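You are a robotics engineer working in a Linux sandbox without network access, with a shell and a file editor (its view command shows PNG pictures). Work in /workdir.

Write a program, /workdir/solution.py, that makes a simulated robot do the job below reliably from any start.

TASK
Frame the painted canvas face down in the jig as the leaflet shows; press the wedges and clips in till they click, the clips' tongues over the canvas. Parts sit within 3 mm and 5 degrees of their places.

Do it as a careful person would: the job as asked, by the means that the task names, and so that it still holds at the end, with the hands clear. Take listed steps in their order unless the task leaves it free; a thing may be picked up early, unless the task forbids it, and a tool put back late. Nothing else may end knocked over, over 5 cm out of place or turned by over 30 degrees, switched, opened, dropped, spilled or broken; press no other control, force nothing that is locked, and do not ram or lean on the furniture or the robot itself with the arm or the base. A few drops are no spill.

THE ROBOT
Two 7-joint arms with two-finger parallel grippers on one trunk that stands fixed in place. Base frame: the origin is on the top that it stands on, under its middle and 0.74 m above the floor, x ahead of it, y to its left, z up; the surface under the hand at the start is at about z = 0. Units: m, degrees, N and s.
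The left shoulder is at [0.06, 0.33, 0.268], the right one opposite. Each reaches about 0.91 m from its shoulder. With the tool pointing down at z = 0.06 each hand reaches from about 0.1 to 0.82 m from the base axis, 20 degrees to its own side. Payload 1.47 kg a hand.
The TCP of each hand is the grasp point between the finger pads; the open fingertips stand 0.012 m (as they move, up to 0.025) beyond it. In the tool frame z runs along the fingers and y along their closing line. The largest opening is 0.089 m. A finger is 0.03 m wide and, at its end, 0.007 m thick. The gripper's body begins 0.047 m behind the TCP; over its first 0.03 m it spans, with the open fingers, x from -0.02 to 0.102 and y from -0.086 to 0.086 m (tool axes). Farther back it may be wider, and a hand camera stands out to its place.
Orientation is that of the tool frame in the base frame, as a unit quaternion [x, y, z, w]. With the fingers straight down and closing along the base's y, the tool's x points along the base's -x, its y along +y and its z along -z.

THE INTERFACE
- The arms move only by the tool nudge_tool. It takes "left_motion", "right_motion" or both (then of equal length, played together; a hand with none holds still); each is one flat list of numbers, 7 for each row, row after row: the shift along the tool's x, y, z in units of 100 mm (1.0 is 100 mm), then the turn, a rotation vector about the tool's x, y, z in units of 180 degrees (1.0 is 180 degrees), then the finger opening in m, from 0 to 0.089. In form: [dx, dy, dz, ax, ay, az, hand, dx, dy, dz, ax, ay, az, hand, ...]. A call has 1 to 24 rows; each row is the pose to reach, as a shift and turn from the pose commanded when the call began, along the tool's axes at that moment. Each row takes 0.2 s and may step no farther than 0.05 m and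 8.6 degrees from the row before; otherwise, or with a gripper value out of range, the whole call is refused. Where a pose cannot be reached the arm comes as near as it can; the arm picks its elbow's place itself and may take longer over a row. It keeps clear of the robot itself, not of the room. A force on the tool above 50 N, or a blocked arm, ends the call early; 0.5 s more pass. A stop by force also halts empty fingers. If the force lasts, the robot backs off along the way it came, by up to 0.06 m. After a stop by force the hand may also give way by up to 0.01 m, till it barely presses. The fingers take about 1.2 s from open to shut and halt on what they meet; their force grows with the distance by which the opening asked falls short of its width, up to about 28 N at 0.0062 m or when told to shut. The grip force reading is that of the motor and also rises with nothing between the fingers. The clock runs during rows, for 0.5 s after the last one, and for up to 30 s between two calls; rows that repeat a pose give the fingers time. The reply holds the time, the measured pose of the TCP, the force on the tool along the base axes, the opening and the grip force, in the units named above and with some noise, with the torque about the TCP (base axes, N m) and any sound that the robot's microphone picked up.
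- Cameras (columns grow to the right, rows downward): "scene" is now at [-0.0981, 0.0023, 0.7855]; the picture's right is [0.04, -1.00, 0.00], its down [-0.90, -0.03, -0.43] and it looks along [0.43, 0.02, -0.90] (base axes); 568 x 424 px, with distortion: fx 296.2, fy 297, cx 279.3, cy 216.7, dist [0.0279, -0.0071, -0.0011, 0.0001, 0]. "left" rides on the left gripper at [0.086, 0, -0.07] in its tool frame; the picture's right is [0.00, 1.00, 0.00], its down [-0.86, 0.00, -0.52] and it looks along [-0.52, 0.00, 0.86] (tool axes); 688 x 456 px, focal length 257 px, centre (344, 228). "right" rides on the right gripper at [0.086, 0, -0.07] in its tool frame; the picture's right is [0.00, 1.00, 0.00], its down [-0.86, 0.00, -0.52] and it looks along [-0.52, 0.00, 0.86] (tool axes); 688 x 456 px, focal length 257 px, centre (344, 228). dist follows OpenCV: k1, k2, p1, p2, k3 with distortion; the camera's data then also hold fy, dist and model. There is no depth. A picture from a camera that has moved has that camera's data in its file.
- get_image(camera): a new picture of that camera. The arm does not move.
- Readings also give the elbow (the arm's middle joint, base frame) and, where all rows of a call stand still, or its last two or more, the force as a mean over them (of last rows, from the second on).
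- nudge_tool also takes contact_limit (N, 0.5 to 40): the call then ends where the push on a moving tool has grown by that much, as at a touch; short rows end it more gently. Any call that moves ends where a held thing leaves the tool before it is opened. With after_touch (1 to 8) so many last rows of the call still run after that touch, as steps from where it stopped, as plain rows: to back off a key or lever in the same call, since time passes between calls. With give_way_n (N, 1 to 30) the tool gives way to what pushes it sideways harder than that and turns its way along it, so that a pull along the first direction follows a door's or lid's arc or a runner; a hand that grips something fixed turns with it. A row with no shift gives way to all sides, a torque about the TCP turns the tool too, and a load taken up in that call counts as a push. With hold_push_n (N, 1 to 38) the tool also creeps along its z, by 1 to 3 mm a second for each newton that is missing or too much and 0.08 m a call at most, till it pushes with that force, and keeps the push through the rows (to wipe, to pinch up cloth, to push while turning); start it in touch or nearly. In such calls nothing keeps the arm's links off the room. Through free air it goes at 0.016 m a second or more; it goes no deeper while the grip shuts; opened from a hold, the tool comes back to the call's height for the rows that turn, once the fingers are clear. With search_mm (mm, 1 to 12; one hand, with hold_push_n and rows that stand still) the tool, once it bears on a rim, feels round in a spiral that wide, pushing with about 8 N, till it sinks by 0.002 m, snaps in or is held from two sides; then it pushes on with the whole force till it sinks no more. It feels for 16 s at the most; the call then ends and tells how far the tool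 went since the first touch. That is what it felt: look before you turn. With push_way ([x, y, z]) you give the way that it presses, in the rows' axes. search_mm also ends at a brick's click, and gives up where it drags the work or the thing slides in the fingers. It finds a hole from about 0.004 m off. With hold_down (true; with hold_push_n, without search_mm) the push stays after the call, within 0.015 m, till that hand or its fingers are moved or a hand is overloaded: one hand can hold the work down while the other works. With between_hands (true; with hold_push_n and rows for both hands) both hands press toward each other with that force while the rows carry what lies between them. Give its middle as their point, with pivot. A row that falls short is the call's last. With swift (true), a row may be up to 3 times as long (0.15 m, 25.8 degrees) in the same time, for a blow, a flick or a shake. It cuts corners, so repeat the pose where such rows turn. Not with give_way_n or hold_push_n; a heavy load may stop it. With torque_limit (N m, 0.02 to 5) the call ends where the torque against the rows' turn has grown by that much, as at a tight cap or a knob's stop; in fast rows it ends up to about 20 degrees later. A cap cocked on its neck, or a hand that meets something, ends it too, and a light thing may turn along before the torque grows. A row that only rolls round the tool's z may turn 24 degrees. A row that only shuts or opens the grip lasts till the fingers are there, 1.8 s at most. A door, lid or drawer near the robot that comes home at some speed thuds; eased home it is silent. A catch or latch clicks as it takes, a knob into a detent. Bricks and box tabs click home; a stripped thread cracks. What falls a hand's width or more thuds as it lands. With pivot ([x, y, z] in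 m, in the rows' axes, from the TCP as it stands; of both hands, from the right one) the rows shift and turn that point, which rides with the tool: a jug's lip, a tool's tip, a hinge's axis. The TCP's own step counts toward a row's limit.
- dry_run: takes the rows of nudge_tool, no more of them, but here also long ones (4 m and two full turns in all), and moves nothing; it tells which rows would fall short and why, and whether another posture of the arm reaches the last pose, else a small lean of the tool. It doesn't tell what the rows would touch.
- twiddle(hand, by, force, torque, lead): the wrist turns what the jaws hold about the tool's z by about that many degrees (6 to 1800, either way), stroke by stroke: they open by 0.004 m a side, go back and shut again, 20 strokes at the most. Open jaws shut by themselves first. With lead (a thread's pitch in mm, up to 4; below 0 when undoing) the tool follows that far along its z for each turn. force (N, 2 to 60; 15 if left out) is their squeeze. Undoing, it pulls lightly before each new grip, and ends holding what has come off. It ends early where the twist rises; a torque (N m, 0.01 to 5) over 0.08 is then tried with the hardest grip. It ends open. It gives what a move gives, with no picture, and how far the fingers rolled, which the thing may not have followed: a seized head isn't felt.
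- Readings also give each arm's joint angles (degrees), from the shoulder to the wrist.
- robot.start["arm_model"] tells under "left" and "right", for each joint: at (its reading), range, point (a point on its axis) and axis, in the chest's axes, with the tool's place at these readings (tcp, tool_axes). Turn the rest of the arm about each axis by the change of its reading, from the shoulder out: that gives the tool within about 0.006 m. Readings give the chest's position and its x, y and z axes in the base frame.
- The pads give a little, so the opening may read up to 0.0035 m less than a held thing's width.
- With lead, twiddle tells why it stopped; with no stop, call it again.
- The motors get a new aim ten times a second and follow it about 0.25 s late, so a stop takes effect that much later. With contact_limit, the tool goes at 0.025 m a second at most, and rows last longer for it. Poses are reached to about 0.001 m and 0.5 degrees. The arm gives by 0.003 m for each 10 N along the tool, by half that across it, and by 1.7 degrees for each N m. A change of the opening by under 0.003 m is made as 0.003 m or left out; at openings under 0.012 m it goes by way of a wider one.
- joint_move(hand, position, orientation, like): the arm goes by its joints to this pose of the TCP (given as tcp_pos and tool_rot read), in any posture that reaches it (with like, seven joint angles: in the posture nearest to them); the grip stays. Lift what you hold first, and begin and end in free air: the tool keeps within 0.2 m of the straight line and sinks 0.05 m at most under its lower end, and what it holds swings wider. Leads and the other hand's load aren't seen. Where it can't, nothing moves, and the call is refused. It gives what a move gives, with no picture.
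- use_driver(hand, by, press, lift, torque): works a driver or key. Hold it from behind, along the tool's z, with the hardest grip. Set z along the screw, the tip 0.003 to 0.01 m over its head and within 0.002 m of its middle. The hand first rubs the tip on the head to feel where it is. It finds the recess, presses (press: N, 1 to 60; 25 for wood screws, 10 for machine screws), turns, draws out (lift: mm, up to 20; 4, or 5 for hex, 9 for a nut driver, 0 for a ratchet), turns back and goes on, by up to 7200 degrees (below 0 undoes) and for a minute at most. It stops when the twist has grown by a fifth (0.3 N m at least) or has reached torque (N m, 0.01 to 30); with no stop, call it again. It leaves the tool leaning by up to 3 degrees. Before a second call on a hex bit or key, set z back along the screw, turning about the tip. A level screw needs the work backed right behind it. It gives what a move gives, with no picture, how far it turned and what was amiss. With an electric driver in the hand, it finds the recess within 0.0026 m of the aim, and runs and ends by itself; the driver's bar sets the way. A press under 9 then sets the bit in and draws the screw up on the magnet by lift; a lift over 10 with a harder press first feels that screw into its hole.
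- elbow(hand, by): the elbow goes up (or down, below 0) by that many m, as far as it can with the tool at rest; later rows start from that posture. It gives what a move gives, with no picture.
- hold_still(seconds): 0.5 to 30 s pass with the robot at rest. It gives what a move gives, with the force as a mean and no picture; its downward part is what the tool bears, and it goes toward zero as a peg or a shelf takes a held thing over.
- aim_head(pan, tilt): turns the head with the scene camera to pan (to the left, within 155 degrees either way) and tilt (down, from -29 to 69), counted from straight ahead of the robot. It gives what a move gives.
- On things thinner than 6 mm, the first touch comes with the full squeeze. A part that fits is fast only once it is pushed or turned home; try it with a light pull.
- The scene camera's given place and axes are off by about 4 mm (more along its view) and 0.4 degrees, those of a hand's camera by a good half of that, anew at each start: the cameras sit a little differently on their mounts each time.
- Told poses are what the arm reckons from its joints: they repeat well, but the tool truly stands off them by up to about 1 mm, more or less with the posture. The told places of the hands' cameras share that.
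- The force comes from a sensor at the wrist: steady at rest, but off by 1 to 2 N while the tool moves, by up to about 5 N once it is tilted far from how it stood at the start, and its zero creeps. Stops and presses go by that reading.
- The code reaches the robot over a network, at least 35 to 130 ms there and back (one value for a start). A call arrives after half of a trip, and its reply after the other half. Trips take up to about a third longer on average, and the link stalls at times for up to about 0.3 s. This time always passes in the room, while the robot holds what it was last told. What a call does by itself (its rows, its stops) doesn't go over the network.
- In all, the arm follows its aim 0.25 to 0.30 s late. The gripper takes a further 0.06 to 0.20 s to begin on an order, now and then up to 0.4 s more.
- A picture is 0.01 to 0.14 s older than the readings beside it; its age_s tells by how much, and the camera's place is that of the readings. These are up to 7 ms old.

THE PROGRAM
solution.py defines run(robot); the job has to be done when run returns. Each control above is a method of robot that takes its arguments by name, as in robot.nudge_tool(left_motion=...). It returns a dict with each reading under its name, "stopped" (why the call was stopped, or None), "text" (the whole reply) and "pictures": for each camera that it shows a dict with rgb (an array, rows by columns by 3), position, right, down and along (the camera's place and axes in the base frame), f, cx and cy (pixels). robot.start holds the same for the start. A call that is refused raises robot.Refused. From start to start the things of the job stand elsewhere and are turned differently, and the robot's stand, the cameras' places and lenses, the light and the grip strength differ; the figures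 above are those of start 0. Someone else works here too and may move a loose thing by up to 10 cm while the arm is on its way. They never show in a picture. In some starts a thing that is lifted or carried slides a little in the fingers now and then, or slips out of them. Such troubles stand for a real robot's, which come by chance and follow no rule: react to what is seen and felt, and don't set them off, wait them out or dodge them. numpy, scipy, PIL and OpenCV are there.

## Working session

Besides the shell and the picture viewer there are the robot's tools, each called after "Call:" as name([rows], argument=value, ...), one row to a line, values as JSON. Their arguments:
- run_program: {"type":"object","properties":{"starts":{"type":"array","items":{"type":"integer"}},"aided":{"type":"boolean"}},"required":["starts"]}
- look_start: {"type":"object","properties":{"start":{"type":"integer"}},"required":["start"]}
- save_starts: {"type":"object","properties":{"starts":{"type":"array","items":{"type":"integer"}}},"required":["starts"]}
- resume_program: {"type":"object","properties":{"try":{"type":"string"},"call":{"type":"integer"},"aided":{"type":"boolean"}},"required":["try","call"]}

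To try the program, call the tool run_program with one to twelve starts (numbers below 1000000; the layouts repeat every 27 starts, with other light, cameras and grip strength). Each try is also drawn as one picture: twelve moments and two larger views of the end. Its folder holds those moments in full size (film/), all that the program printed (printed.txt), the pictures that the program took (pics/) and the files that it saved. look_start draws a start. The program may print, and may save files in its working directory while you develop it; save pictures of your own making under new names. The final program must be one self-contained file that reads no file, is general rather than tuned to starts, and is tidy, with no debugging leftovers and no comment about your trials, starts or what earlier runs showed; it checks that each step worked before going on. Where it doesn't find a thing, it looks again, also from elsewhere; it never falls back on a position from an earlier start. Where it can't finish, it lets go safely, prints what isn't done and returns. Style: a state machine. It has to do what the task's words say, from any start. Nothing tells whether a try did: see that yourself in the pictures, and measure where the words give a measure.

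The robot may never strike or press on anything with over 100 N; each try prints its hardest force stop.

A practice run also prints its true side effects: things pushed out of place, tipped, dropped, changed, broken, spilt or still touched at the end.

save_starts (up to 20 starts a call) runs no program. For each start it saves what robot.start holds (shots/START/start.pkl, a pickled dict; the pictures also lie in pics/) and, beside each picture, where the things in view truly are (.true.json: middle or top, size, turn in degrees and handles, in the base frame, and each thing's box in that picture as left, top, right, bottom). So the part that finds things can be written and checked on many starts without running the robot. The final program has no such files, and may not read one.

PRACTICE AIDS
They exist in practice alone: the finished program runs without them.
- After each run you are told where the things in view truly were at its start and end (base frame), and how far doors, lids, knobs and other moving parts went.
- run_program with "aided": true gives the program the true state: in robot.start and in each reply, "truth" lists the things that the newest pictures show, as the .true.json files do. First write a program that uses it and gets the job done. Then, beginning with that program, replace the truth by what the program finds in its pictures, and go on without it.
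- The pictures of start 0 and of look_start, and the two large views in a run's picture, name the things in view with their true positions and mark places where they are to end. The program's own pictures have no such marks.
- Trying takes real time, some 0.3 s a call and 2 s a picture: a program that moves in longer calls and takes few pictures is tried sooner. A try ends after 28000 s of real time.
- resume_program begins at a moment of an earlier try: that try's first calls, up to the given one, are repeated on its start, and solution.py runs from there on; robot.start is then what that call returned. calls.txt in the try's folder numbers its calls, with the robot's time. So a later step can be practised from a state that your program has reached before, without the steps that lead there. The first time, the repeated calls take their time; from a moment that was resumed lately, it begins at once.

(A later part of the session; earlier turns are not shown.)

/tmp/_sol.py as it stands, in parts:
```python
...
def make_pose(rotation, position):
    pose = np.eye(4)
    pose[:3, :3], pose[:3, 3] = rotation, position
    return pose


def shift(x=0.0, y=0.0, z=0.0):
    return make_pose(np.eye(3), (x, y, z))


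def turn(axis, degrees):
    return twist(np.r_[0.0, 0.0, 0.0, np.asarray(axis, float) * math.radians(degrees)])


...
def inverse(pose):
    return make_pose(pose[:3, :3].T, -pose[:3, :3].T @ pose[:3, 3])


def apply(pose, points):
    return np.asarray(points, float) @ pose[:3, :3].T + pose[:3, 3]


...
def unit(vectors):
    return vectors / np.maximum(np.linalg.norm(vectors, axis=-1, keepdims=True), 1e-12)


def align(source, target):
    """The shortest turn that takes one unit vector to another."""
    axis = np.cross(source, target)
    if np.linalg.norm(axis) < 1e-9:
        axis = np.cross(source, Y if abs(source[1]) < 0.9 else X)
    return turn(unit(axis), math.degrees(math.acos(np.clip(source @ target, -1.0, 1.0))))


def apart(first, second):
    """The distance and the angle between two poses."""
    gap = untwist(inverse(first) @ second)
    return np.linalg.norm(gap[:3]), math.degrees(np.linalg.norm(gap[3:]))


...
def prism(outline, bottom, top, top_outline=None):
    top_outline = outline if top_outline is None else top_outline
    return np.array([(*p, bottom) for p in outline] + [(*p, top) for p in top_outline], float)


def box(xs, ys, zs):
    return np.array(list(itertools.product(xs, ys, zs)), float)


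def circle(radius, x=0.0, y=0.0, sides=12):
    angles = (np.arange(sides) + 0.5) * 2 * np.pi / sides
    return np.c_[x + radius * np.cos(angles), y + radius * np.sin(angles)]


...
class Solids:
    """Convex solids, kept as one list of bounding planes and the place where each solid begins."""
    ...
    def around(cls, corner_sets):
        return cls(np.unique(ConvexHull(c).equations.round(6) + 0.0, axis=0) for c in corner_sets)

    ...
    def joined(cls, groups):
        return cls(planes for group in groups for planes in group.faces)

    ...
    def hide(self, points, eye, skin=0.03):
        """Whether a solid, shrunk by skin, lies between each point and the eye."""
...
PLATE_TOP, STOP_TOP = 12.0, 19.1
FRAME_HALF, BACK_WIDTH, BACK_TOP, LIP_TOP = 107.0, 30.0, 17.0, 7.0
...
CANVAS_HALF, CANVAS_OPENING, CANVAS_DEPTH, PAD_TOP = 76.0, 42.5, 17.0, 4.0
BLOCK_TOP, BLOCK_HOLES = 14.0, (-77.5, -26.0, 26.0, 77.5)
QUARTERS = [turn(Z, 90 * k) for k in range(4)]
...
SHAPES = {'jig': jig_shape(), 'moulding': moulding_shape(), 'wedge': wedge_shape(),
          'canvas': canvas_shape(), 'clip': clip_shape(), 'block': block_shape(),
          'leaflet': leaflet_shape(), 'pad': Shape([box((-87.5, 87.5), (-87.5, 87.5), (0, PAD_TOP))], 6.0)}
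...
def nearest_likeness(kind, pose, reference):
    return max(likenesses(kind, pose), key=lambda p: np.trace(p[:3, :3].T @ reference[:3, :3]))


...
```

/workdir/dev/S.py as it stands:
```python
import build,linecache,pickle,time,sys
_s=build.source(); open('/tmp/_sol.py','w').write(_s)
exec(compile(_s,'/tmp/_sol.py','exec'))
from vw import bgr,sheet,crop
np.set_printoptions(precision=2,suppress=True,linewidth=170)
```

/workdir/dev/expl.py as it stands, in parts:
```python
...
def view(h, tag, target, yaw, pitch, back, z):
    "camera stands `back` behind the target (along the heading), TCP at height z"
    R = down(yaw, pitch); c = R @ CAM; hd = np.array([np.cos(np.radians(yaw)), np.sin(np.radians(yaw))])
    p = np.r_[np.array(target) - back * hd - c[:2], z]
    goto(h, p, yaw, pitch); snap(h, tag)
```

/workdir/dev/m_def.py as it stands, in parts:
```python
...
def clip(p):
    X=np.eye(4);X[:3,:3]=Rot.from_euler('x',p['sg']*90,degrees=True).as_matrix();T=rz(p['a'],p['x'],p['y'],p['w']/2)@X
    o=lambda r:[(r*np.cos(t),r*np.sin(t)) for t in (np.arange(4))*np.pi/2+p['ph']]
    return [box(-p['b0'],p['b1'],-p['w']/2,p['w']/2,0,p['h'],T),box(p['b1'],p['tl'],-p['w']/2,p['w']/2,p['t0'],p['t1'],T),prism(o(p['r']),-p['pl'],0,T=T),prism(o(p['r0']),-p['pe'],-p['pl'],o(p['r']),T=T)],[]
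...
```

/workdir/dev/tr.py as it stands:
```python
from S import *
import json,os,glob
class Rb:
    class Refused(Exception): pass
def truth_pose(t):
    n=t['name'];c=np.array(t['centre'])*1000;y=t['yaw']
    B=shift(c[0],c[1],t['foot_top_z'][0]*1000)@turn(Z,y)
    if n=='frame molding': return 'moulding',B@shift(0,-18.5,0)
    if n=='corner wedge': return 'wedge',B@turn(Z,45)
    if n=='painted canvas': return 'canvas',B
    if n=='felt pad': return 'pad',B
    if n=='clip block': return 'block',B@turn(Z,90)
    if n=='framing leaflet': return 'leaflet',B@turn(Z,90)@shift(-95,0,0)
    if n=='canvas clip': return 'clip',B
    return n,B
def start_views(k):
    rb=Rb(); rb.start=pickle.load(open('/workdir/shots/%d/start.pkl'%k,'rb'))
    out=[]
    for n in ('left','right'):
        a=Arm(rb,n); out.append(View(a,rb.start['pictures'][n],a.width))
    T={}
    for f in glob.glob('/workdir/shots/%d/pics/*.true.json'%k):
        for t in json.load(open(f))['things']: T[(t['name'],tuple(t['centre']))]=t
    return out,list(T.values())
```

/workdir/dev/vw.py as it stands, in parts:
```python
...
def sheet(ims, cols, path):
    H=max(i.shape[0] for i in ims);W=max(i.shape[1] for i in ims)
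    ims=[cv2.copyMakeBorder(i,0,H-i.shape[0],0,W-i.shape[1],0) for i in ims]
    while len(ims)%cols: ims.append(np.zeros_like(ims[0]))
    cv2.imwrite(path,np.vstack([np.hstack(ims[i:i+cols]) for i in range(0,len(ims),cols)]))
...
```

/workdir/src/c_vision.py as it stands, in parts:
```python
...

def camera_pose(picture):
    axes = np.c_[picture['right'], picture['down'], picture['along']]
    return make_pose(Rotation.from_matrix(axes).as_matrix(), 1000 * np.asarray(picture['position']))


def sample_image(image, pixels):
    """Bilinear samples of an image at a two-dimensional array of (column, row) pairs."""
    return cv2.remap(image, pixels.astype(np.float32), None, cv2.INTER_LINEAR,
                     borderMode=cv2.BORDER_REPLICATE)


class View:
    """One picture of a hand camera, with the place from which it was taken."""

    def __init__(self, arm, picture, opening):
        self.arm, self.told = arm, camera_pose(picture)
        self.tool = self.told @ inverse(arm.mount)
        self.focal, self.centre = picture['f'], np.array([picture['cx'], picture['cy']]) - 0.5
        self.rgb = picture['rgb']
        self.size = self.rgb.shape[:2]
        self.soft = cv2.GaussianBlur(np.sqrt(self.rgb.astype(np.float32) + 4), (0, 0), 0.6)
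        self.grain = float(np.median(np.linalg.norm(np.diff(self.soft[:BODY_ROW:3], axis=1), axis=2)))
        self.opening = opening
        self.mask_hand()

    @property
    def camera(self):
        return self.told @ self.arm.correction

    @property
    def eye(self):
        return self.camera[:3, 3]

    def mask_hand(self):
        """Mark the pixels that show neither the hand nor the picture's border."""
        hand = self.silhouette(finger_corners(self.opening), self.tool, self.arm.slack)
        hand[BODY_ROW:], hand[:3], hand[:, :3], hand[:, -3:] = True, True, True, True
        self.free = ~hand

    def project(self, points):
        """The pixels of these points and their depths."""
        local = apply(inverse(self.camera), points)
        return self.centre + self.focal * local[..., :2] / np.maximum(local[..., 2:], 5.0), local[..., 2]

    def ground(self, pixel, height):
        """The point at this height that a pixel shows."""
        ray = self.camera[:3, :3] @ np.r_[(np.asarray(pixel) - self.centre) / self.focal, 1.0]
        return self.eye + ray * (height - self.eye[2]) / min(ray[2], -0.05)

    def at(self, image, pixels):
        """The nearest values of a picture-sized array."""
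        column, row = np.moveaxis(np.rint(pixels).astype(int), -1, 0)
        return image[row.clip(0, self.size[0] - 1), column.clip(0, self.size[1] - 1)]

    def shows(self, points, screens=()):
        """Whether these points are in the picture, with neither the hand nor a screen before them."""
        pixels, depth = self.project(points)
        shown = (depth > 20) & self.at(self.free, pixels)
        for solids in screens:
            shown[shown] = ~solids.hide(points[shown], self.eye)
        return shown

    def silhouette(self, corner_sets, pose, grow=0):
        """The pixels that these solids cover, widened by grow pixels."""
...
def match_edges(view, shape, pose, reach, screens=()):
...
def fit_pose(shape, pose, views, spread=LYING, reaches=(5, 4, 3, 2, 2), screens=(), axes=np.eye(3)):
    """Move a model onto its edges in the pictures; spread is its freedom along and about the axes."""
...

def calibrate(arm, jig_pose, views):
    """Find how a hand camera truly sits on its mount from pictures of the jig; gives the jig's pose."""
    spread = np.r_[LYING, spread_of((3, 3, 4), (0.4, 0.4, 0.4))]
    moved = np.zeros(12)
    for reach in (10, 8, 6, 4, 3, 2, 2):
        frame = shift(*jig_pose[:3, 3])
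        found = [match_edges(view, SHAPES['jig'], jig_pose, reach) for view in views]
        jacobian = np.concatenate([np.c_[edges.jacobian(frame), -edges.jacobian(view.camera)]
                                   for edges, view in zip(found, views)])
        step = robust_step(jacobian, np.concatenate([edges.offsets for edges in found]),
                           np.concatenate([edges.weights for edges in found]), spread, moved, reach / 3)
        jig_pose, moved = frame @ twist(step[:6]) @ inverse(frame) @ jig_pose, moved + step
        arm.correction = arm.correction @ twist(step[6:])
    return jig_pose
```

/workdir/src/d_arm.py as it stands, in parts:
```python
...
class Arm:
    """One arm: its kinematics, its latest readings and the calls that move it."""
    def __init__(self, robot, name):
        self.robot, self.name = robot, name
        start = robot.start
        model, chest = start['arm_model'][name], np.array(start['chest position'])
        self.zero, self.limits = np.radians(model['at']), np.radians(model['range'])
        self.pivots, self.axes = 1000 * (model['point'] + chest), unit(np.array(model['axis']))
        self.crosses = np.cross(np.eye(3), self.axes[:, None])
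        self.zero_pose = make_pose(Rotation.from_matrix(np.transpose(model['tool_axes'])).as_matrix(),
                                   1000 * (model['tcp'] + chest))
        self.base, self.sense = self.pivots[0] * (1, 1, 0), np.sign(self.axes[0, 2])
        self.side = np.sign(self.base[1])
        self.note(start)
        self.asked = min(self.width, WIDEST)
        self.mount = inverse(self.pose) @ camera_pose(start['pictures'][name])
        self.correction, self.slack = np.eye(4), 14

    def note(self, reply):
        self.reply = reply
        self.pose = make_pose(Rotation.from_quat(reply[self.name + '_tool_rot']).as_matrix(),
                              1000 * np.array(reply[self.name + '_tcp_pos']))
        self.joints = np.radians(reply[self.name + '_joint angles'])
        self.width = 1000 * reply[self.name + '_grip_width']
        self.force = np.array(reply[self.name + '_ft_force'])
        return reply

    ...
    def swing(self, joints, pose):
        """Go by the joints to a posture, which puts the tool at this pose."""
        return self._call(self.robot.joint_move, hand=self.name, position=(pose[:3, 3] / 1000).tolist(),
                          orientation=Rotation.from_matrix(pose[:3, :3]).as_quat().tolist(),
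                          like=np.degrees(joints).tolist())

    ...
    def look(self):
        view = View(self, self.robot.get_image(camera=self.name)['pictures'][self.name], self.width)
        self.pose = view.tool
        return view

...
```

View /workdir/pics/m1.png

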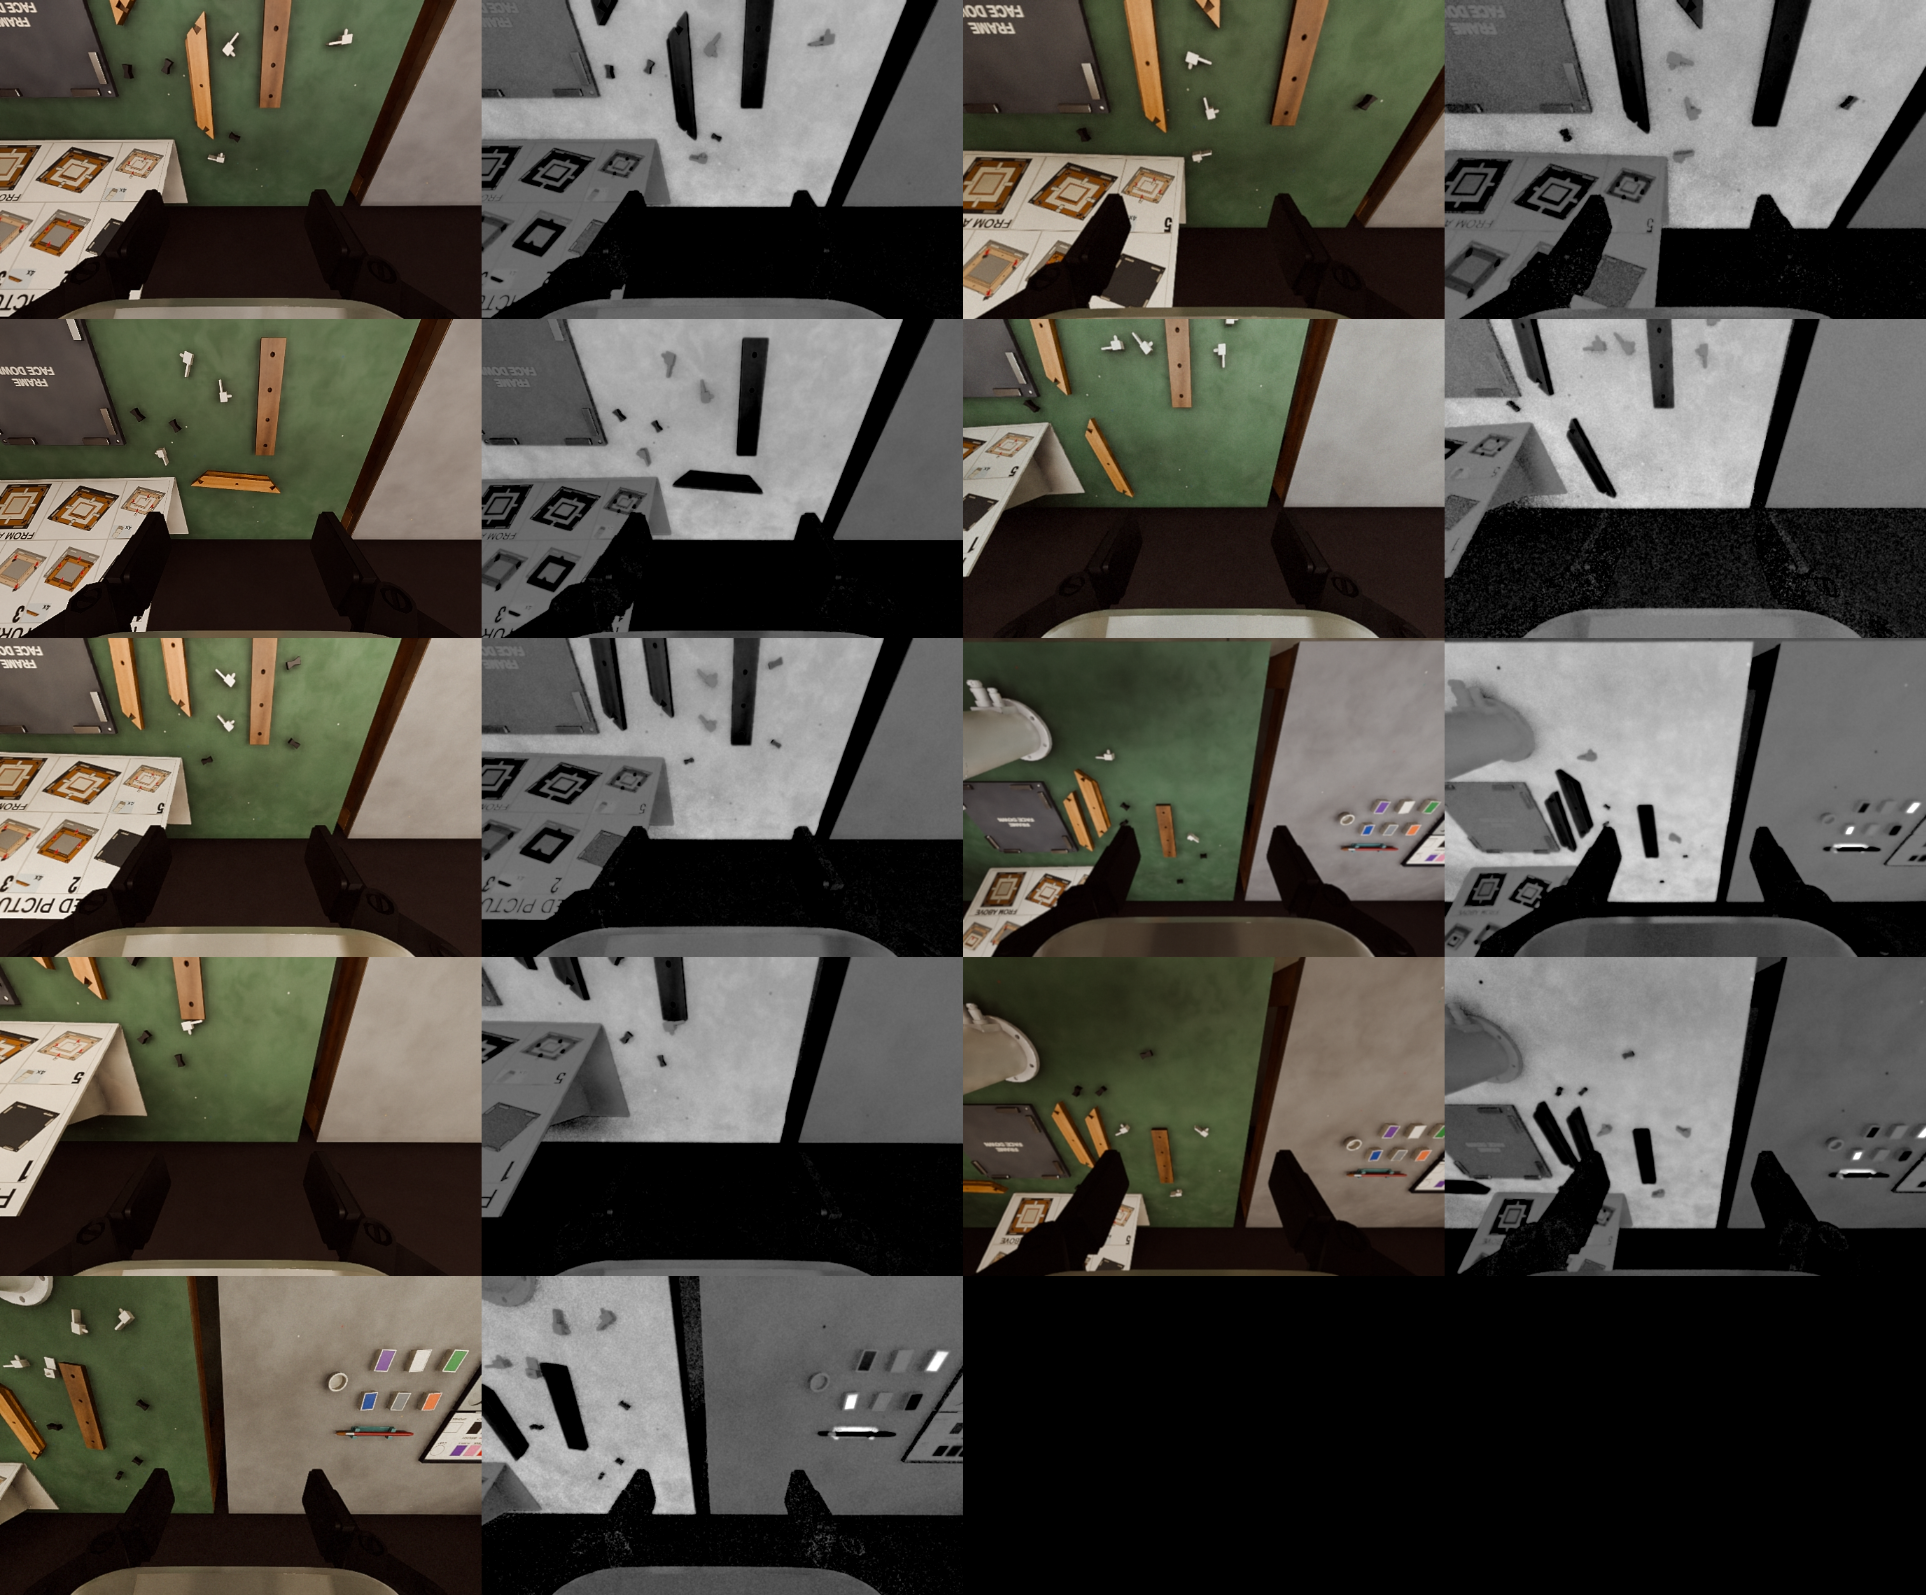

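```bash
cd /workdir/src && python3 - <<'EOF'
s=open('c_vision.py').read()
s=s.replace('''def camera_pose(picture):
    axes = np.c_[picture['right'], picture['down'], picture['along']]
    return make_pose(Rotation.from_matrix(axes).as_matrix(), 1000 * np.asarray(picture['position']))
''','''def camera_pose(picture):
    axes = np.c_[picture['right'], picture['down'], picture['along']]
    return make_pose(Rotation.from_matrix(axes).as_matrix(), 1000 * np.asarray(picture['position']))


def ramp(values, low, high):
    return np.clip((values - low) / (high - low), 0, 1)


def colour_shares(rgb):
    """For each pixel, how much it looks like the green mat, like wood, white or dark."""
    red, green, blue = np.moveaxis(cv2.GaussianBlur(rgb.astype(np.float32), (0, 0), 0.6), 2, 0)
    light = (red + green + blue) / 3
    mat = ramp((green - (red + blue) / 2) / (light + 10), 0.06, 0.15) * ramp(green / (red + 1), 0.75, 0.85)
    mat_light = np.median(light[mat > 0.9]) if (mat > 0.9).mean() > 0.03 else 65.0
    wood = (1 - mat) * ramp((red - blue) / (red + blue + 20), 0.15, 0.23) * ramp(light / mat_light, 0.6, 0.9)
    white = (1 - mat - wood) * ramp(light / min(mat_light, 100), 1.4, 1.9)
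    return {'mat': mat, 'wood': wood, 'white': white, 'dark': 1 - mat - wood - white}
''')
s=s.replace('''    def __init__(self, arm, picture, opening):
        self.arm, self.told = arm, camera_pose(picture)
        self.tool = self.told @ inverse(arm.mount)
''','''    def __init__(self, arm, picture):
        self.arm, self.opening = arm, arm.width
        self.tool = make_pose(camera_pose(picture)[:3, :3] @ arm.mount[:3, :3].T, arm.pose[:3, 3])
''')
s=s.replace('''        self.opening = opening
        self.mask_hand()

    @property
    def camera(self):
        return self.told @ self.arm.correction
''','''        self.colours = colour_shares(self.rgb)
        self.mask_hand()

    @property
    def camera(self):
        return self.tool @ self.arm.mount @ self.arm.correction
''')
s=s.replace('''def calibrate(arm, jig_pose, views):''','''def edge_support(shape, pose, views, screens=()):
    """The share of a model's visible edges that the pictures bear out, and how many points were visible."""
    found = [match_edges(view, shape, pose, 2, screens) for view in views]
    offsets, weights = (np.concatenate([getattr(edges, name) for edges in found]) for name in ('offsets', 'weights'))
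    support = np.minimum(2 * weights, 1) * np.exp(-(offsets / 1.2) ** 2)
    return support.sum() / max(len(support), 1), len(support)


def calibrate(arm, jig_pose, views):''')
open('c_vision.py','w').write(s)
s=open('d_arm.py').read()
s=s.replace("['pictures'][self.name], self.width)\n        self.pose = view.tool","['pictures'][self.name])\n        self.pose = view.tool")
s=s.replace('''        self.note(start)
''','''        self.height_error = 0.0
        self.note(start)
''')
s=s.replace("1000 * np.array(reply[self.name + '_tcp_pos']))","1000 * np.array(reply[self.name + '_tcp_pos']) - self.height_error * Z)")
s=s.replace("position=(pose[:3, 3] / 1000).tolist(),\n","\n                          position=((pose[:3, 3] + self.height_error * Z) / 1000).tolist(),\n").replace("hand=self.name, \n","hand=self.name,\n")
open('d_arm.py','w').write(s)
EOF
cat > e_scene.py <<'EOF'
# ------------------------------------------------------------------ what stands on the bench

COUNTS = {'leaflet': 1, 'jig': 1, 'canvas': 1, 'block': 1, 'moulding': 4, 'clip': 4, 'wedge': 4}
COLOURS = {'leaflet': 'white', 'jig': 'dark', 'canvas': 'white', 'block': 'wood', 'moulding': 'wood',
           'clip': 'white', 'wedge': 'dark', 'pad': 'dark'}
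SMALL = ('clip', 'wedge')
# The directions, in a part's own frame, that can point up when it lies still.
RESTS = {'clip': [Y, -Y, -Z, X, unit(np.array([-15.5, 0, 27]))], 'wedge': [Z, Y, X]}
GOOD_MATCH = 0.45
MAP_STEP = 4.0


def rectangle(x0, x1, y0, y1):
    return [(x0, y0), (x1, y0), (x1, y1), (x0, y1)]


def square(half):
    return rectangle(-half, half, -half, half)


# Large things as seen from above: a height, the headings to try, and patches that have
# (1) or lack (-1) the thing's colour, painted in this order.
PLANS = {
    'leaflet': (0, range(-40, 41, 3), [(rectangle(-30, 40, -260, 260), -1), (rectangle(0, 40, -211, 211), 1)]),
    'jig': (PLATE_TOP, range(0, 90, 3), [(square(150), -1), (square(124), 1)]),
    'canvas': (21, range(0, 90, 5), [(square(100), -1), (square(76), 1), (square(51), -1), (square(42), 0)]),
    'block': (BLOCK_TOP, range(0, 180, 4), [(rectangle(-115, 115, -34, 34), -1), (rectangle(-100, 100, -20, 20), 1)]),
    'moulding': (BACK_TOP, range(0, 360, 4), [(rectangle(-120, 120, -14, 50), -1),
                                              ([(-107, 0), (107, 0), (72, 35), (-72, 35)], 1)]),
}


@dataclass(eq=False)
class Thing:
    kind: str
    pose: np.ndarray
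    score: float = 0.0
    seen_from: float = np.inf       # the distance of the look that gave its pose
    seat: object = None             # the place in the frame where it has been put
    failures: int = 0

    @property
    def shape(self):
        return SHAPES[self.kind]

    @property
    def middle(self):
        return apply(self.pose, self.shape.middle)


def resting(kind, up, height=0.0):
    """The pose of a part that lies at this height with that direction up, its middle over the origin."""
    shape, pose = SHAPES[kind], align(up, Z)
    middle = apply(pose, shape.middle)
    return shift(-middle[0], -middle[1], height - apply(pose, shape.corners)[:, 2].min()) @ pose


def skin_in_view(kind, pose, view, screens):
    """The pixels of a thing's surface that a picture shows, which of them face up, and their share."""
    shape = SHAPES[kind]
    every = max(1, len(shape.skin) // 500)
    points, normals = apply(pose, shape.skin[::every]), shape.skin_normals[::every] @ pose[:3, :3].T
    facing = (unit(view.eye - points) * normals).sum(axis=1) > 0.2
    facing[facing] = ~shape.solids.moved(pose).hide(points[facing], view.eye)
    points, normals = points[facing], normals[facing]
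    shown = view.shows(points, screens)
    return view.project(points[shown])[0], normals[shown, 2] > 0.45, shown.sum() / max(len(shown), 1)


def match_score(kind, pose, view, screens):
    """How well edges and colours bear a thing out, from 0 to 1, and how much of it is in view."""
    pixels, on_top, share = skin_in_view(kind, pose, view, screens)
    if not on_top.any():
        return 0.0, 0.0
    solid = 1 - view.at(view.colours['mat'], pixels).mean()
    coloured = min(1.0, view.at(view.colours[COLOURS[kind]], pixels[on_top]).mean() / 0.6)
    return edge_support(SHAPES[kind], pose, [view], screens)[0] * solid * coloured, share


def template_poses(kind, view, unknown, count):
    """The likeliest poses of a large thing, from a map of the picture as if seen from above."""
    height, headings, patches = PLANS[kind]
    cells = np.arange(-640, 641, MAP_STEP)
    origin = view.ground(view.centre, height)
    points = origin + np.stack([*np.meshgrid(cells, cells), np.zeros((len(cells),) * 2)], axis=-1)
    pixels, depth = view.project(points)
    evidence = (2 * view.colours[COLOURS[kind]] - 1) * unknown - (view.free & ~unknown) * 0.5
    chart = sample_image(evidence.astype(np.float32), pixels) * (depth > 20)
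    half = int(max(np.linalg.norm(patch, axis=1).max() for patch, _ in patches) / MAP_STEP) + 1
    answers = []
    for heading in headings:
        stencil = np.zeros((2 * half + 1,) * 2, np.float32)
        for patch, value in patches:
            corners = np.array(patch) @ turn(Z, heading)[:2, :2].T / MAP_STEP + half
            cv2.fillPoly(stencil, [np.rint(16 * corners).astype(np.int32)], value, shift=4)
        stencil /= np.where(stencil > 0, (stencil > 0).sum(), 2 * (stencil < 0).sum())
        answers.append(cv2.filter2D(chart, -1, stencil, borderType=cv2.BORDER_CONSTANT))
    answers, poses = np.array(answers), []
    for _ in range(count):
        index, row, column = np.unravel_index(answers.argmax(), answers.shape)
        if answers[index, row, column] < 0.55:
            break
        poses.append(shift(*points[row, column, :2], PAD_TOP * (kind == 'canvas')) @ turn(Z, headings[index]))
        similar = np.abs((np.array(headings) - headings[index] + 180) % 360 - 180) < 40
        answers[similar, max(row - 9, 0):row + 10, max(column - 9, 0):column + 10] = -1
    return poses


def outline_poses(kind, view, evidence, pixel, height, count=4):
    """The likeliest poses of a small part near a pixel, by how its outline covers the evidence."""
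    shape, spot = SHAPES[kind], view.ground(pixel, height + 8)
    half = int(1.3 * view.focal * shape.radius / view.project(spot)[1]) + 4
    scale = min(1.0, 24 / half)
    cells = np.arange(-round(1.6 * half * scale), round(1.6 * half * scale) + 1) / scale
    patch = sample_image(evidence, pixel + np.stack(np.meshgrid(cells, cells), axis=-1))
    size, trials = round(half * scale), []
    for rest, up in enumerate(RESTS[kind]):
        lying = resting(kind, up, height)
        for heading in range(0, 360 if kind == 'clip' else 180, 12):
            pose = shift(*spot[:2]) @ turn(Z, heading) @ lying
            stencil = np.zeros((2 * size + 1,) * 2, np.uint8)
            for corners in shape.corner_sets:
                outline = (view.project(apply(pose, corners))[0] - pixel) * scale + size
                cv2.fillConvexPoly(stencil, cv2.convexHull(np.rint(16 * outline).astype(np.int32)), 1, shift=4)
            weights = 2.0 * stencil - cv2.dilate(stencil, np.ones((5, 5), np.uint8))
            answer = cv2.matchTemplate(patch, weights.astype(np.float32), cv2.TM_CCORR) / np.abs(weights).sum()
            _, value, _, corner = cv2.minMaxLoc(answer)
            moved = view.ground(pixel + cells[np.array(corner) + size], height + 8) - spot
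            trials.append((value, rest, heading, shift(*moved) @ pose))
    chosen = []
    for value, rest, heading, pose in sorted(trials, key=lambda trial: -trial[0]):
        if len(chosen) < count and value > 0.3 and all(
                rest != other[0] or abs((heading - other[1] + 180) % 360 - 180) > 25 for other in chosen):
            chosen.append((rest, heading, pose))
    return [pose for _, _, pose in chosen]


class Scene:
    """The things found so far, kept up to date with every picture."""

    def __init__(self, arms):
        self.arms, self.things = arms, []
        self.posts = [prism(circle(66, *arm.base[:2]), 0, 340) for arm in arms]
        self.posts += [box((arm.base[0] - 115, arm.base[0]), arm.base[1] + (-30, 30) * np.ones(2), (0, 70))
                       for arm in arms]
        self.posts.append(prism(circle(52), 0, 800, circle(60, -50)))
        self.fixed = Solids.around(self.posts)

    def of_kind(self, kind):
        return [thing for thing in self.things if thing.kind == kind]

    def one(self, kind):
        return max(self.of_kind(kind), key=lambda thing: thing.score, default=None)

    def missing(self):
        return [kind for kind, count in COUNTS.items() if len(self.of_kind(kind)) < count]

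    def solids(self, without=()):
        return Solids.joined([self.fixed] + [thing.shape.coarse.moved(thing.pose)
                                             for thing in self.things if thing not in without])

    def screens(self, *without):
        """What may hide a thing from the camera: everything else."""
        return [self.solids(without)]

    def observe(self, view):
        """Update the loose things that a picture shows, drop those that have gone and add new ones."""
        doubted = [thing for thing in self.things if thing.seat is None and not self._confirm(thing, view)]
        self.things = [thing for thing in self.things if thing not in doubted]
        known = len(self.things)
        for kind in PLANS:
            if kind in self.missing():
                self._find_large(kind, view)
        self._find_small(view)
        for thing in doubted:
            pixels = skin_in_view(thing.kind, thing.pose, view, self.screens())[0]
            again = [new for new in self.things[known:] if new.kind == thing.kind
                     and np.linalg.norm(new.middle - thing.middle) < thing.shape.radius]
            if again:
                thing.pose, thing.score, thing.seen_from = again[0].pose, again[0].score, again[0].seen_from
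                self.things[self.things.index(again[0])] = thing
            elif (len(pixels) and view.at(view.colours['mat'], pixels).mean() < 0.35
                  and np.linalg.norm(thing.middle - view.eye) > 1.2 * thing.seen_from):
                self.things.append(thing)

    def _confirm(self, thing, view):
        screens, distance = self.screens(thing), np.linalg.norm(thing.middle - view.eye)
        if distance > 600 or skin_in_view(thing.kind, thing.pose, view, screens)[2] < 0.4:
            return True
        wide = int(np.clip(1200 / distance, 3, 9))
        pose = fit_pose(thing.shape, thing.pose, [view], reaches=(wide, wide, 3, 2, 2), screens=screens)
        score, share = match_score(thing.kind, pose, view, screens)
        if score < GOOD_MATCH:
            return False
        distance /= share
        if distance < 1.2 * thing.seen_from or apart(pose, thing.pose)[0] > distance / 80:
            thing.pose, thing.score, thing.seen_from = pose, score, distance
        return True

    def _unknown(self, view, grow):
        """The pixels that no known thing accounts for."""
        unknown = view.free & ~view.silhouette(self.posts, np.eye(4))
        for thing in self.things:
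            unknown &= ~view.silhouette(thing.shape.corner_sets, thing.pose, grow)
        return unknown

    def _best(self, trials, view, reaches):
        """Fit each (kind, pose) and keep the best as a new thing, if the picture bears it out."""
        screens, found = self.screens(), []
        for kind, pose in trials:
            pose = fit_pose(SHAPES[kind], pose, [view], reaches=reaches, screens=screens)
            score, share = match_score(kind, pose, view, screens)
            if score > GOOD_MATCH and share > (0.3 if kind == 'leaflet' else 0.6):
                found.append(Thing(kind, pose, score))
                found[-1].seen_from = np.linalg.norm(found[-1].middle - view.eye) / share
        best = max(found, key=lambda thing: thing.score, default=None)
        if best:
            self.things.append(best)
        return best

    def _find_large(self, kind, view):
        unknown = self._unknown(view, 1)
        for pose in template_poses(kind, view, unknown, 2 * COUNTS[kind] + 2):
            pixels = skin_in_view(kind, pose, view, ())[0]
            if len(pixels) and view.at(unknown, pixels).mean() > 0.6 and kind in self.missing():
                trials = [(kind, pose)]
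                if COLOURS[kind] == 'wood':
                    axis = pose @ shift(0, 18 * (kind == 'moulding'), 0)
                    trials = [('block', axis)] + [('moulding', axis @ q @ shift(0, -18, 0)) for q in QUARTERS[::2]]
                found = self._best(trials, view, (12, 10, 8, 5, 3, 2) if kind == 'leaflet' else (6, 5, 4, 3, 2))
                if found and kind == 'canvas' and not self.of_kind('pad'):
                    self.things.append(Thing('pad', shift(z=-PAD_TOP) @ found.pose, seat='bench'))
                if found:
                    unknown = self._unknown(view, 1)

    def _find_small(self, view):
        unknown = self._unknown(view, 2)
        foreign = 1 - view.colours['mat']
        evidence = ((2 * foreign - 1) * unknown).astype(np.float32)
        blobs = cv2.morphologyEx((evidence > 0).astype(np.uint8), cv2.MORPH_OPEN, np.ones((3, 3), np.uint8))
        _, labels, stats, centres = cv2.connectedComponentsWithStats(blobs)
        for label in range(1, len(centres)):
            spot = view.ground(centres[label], 8)
            area = stats[label, cv2.CC_STAT_AREA] * (view.project(spot)[1] / view.focal) ** 2
            if not 70 < area < 2500 or np.linalg.norm(spot - view.eye) > 600:
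                continue
            kind = 'clip' if view.colours['white'][labels == label].mean() > 0.12 else 'wedge'
            poses = outline_poses(kind, view, evidence, centres[label], 0.0)
            self._best([(kind, pose) for pose in poses], view, (3, 3, 2, 2))


EOF
cd /workdir/dev; sed -i "s/out.append(View(a,rb.start\['pictures'\]\[n\],a.width))/out.append(View(a,rb.start['pictures'][n]))/" tr.py
cat >> tr.py <<'EOF'
def draw(view,things,scale=1.0,screens=()):
    im=cv2.resize(bgr(dict(rgb=view.rgb)),None,fx=scale,fy=scale,interpolation=cv2.INTER_CUBIC)
    for t in things:
        e=match_edges(view,t.shape,t.pose,2,screens)
        if not len(e.points): continue
        uv=(view.project(e.points)[0]+.5)*scale
        for u,v in uv.astype(int): im[min(v,im.shape[0]-1),min(u,im.shape[1]-1)]=(255,255,0)
        cv2.putText(im,'%s %.2f'%(t.kind[:2],t.score),tuple(uv.min(0).astype(int)),0,0.4,(0,255,255))
    return im
def compare(scene,T):
    out=[];used=set()
    for t in T:
        k,P=truth_pose(t)
        if k not in SHAPES or k=='pad': continue
        c=np.array(t['centre'])*1000 if k!='leaflet' else apply(P,SHAPES[k].middle)
        cand=sorted(scene.of_kind(k),key=lambda x:np.linalg.norm((x.middle-c)[:2]))
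        if not cand or np.linalg.norm((cand[0].middle-c)[:2])>20: out.append('MISS %s%s'%(k[:4],c[:2].round()));continue
        x=cand[0];used.add(x);d=np.linalg.norm((x.middle-c)[:2])
        ang=apart(nearest_likeness(k,x.pose,P),P)[1] if k!='clip' else 0
        out.append('%s %.0f/%.0f/%.2f'%(k[:2],d,ang,x.score)+(' up%s'%x.pose[2,:3].round() if k=='clip' and abs(x.pose[2,1])<.9 or k=='wedge' and x.pose[2,2]<.9 else ''))
    for x in scene.things:
        if x not in used and x.kind!='pad': out.append(('' if x.kind=='jig' else 'EXTRA ')+'%s%s %.2f'%(x.kind[:4],x.middle[:2].round(),x.score))
    return ', '.join(out)
def log_views(path):
    D=pickle.load(open(path,'rb'));rb=Rb();rb.start=D['start']
    arms={n:Arm(rb,n) for n in ('left','right')};vs=[];T={}
    for l in D['log']:
        a=arms[l['hand']];a.note(l['reply']);vs.append(View(a,l['pic']))
        for t in l.get('truth') or []: T[(t['name'],tuple(t['centre']))]=t
    return list(arms.values()),vs,list(T.values()),D
EOF
cat > t1.py <<'EOF'
from tr import *
ims=[]
for r in ('006_start0','006_start22'):
    arms,vs,T,D=log_views('/workdir/runs/%s/log.pkl'%r)
    sc=Scene(arms)
    for v in vs:
        t=time.time();sc.observe(v);print(round(time.time()-t,1),[(x.kind[:3],round(float(x.score),2)) for x in sc.things]); ims.append(draw(v,sc.things))
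    print(compare(sc,T))
sheet(ims,3,'/workdir/pics/m1.png')
EOF
python3 t1.py
```

```text
3.1 [('lea', 0.67), ('mou', 0.85), ('mou', 0.91), ('cli', 0.86)]
2.6 [('lea', 0.67), ('mou', 0.88), ('mou', 0.88), ('cli', 0.86)]
2.4 [('lea', 0.67), ('mou', 0.88), ('mou', 0.88), ('cli', 0.86), ('blo', 0.45)]
2.5 [('mou', 0.88), ('mou', 0.88), ('cli', 0.74), ('blo', 0.45), ('mou', 0.77), ('mou', 0.89), ('cli', 0.72), ('cli', 0.78), ('wed', 0.65), ('wed', 0.8)]
0.9 [('mou', 0.88), ('mou', 0.88), ('cli', 0.81), ('blo', 0.45), ('mou', 0.82), ('mou', 0.78), ('cli', 0.72), ('cli', 0.94), ('wed', 0.51), ('wed', 0.77), ('lea', 0.93), ('jig', 0.88), ('wed', 0.65)]
0.5 [('mou', 0.88), ('mou', 0.88), ('cli', 0.81), ('blo', 0.45), ('mou', 0.82), ('mou', 0.78), ('cli', 0.72), ('cli', 0.94), ('wed', 0.51), ('wed', 0.77), ('lea', 0.93), ('jig', 0.88), ('wed', 0.58), ('cli', 0.56)]
EXTRA moul[ 237. -178.] 0.88, EXTRA moul[ 319. -264.] 0.88, EXTRA clip[ 66. 149.] 0.81, EXTRA bloc[  80. -667.] 0.45, EXTRA moul[246. 168.] 0.82, EXTRA moul[307. 240.] 0.78, EXTRA clip[338. 350.] 0.72, EXTRA clip[538. 315.] 0.94, EXTRA wedg[392. 297.] 0.51, EXTRA wedg[100. 236.] 0.77, EXTRA leaf[544.  49.] 0.93, jig[303.   0.] 0.88, EXTRA wedg[465. 486.] 0.58, EXTRA clip[172. 517.] 0.56
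3.1 [('can', 0.84), ('pad', 0.0), ('mou', 0.9), ('mou', 0.97)]
2.5 [('can', 0.84), ('pad', 0.0), ('mou', 0.93), ('mou', 0.93)]
2.1 [('can', 0.84), ('pad', 0.0), ('mou', 0.93), ('mou', 0.93)]
2.9 [('can', 0.84), ('pad', 0.0), ('mou', 0.93), ('mou', 0.66), ('jig', 0.49), ('mou', 0.74), ('wed', 0.51)]
3.4 [('can', 0.84), ('pad', 0.0), ('mou', 0.93), ('mou', 0.74), ('lea', 0.59), ('jig', 0.52), ('mou', 0.79), ('cli', 0.66), ('wed', 0.56), ('wed', 0.58)]
3.0 [('can', 0.84), ('pad', 0.0), ('mou', 0.93), ('mou', 0.74), ('lea', 0.59), ('jig', 0.52), ('mou', 0.79), ('blo', 0.89), ('cli', 0.52), ('cli', 0.75), ('cli', 0.58), ('wed', 0.52), ('cli', 0.75), ('wed', 0.5)]
mo 6/0/0.74, MISS moul[292. 459.], mo 4/0/0.93, mo 7/1/0.79, ca 4/0/0.84, MISS wedg[481. 334.], cl 6/0/0.52, we 6/2/0.52, cl 6/0/0.58, MISS wedg[ 66. 618.], cl 3/0/0.75, we 6/1/0.50, cl 2/0/0.75, bl 4/0/0.89, MISS leaf[591. 313.], EXTRA leaf[738. 232.] 0.59, jig[309. 200.] 0.52
```

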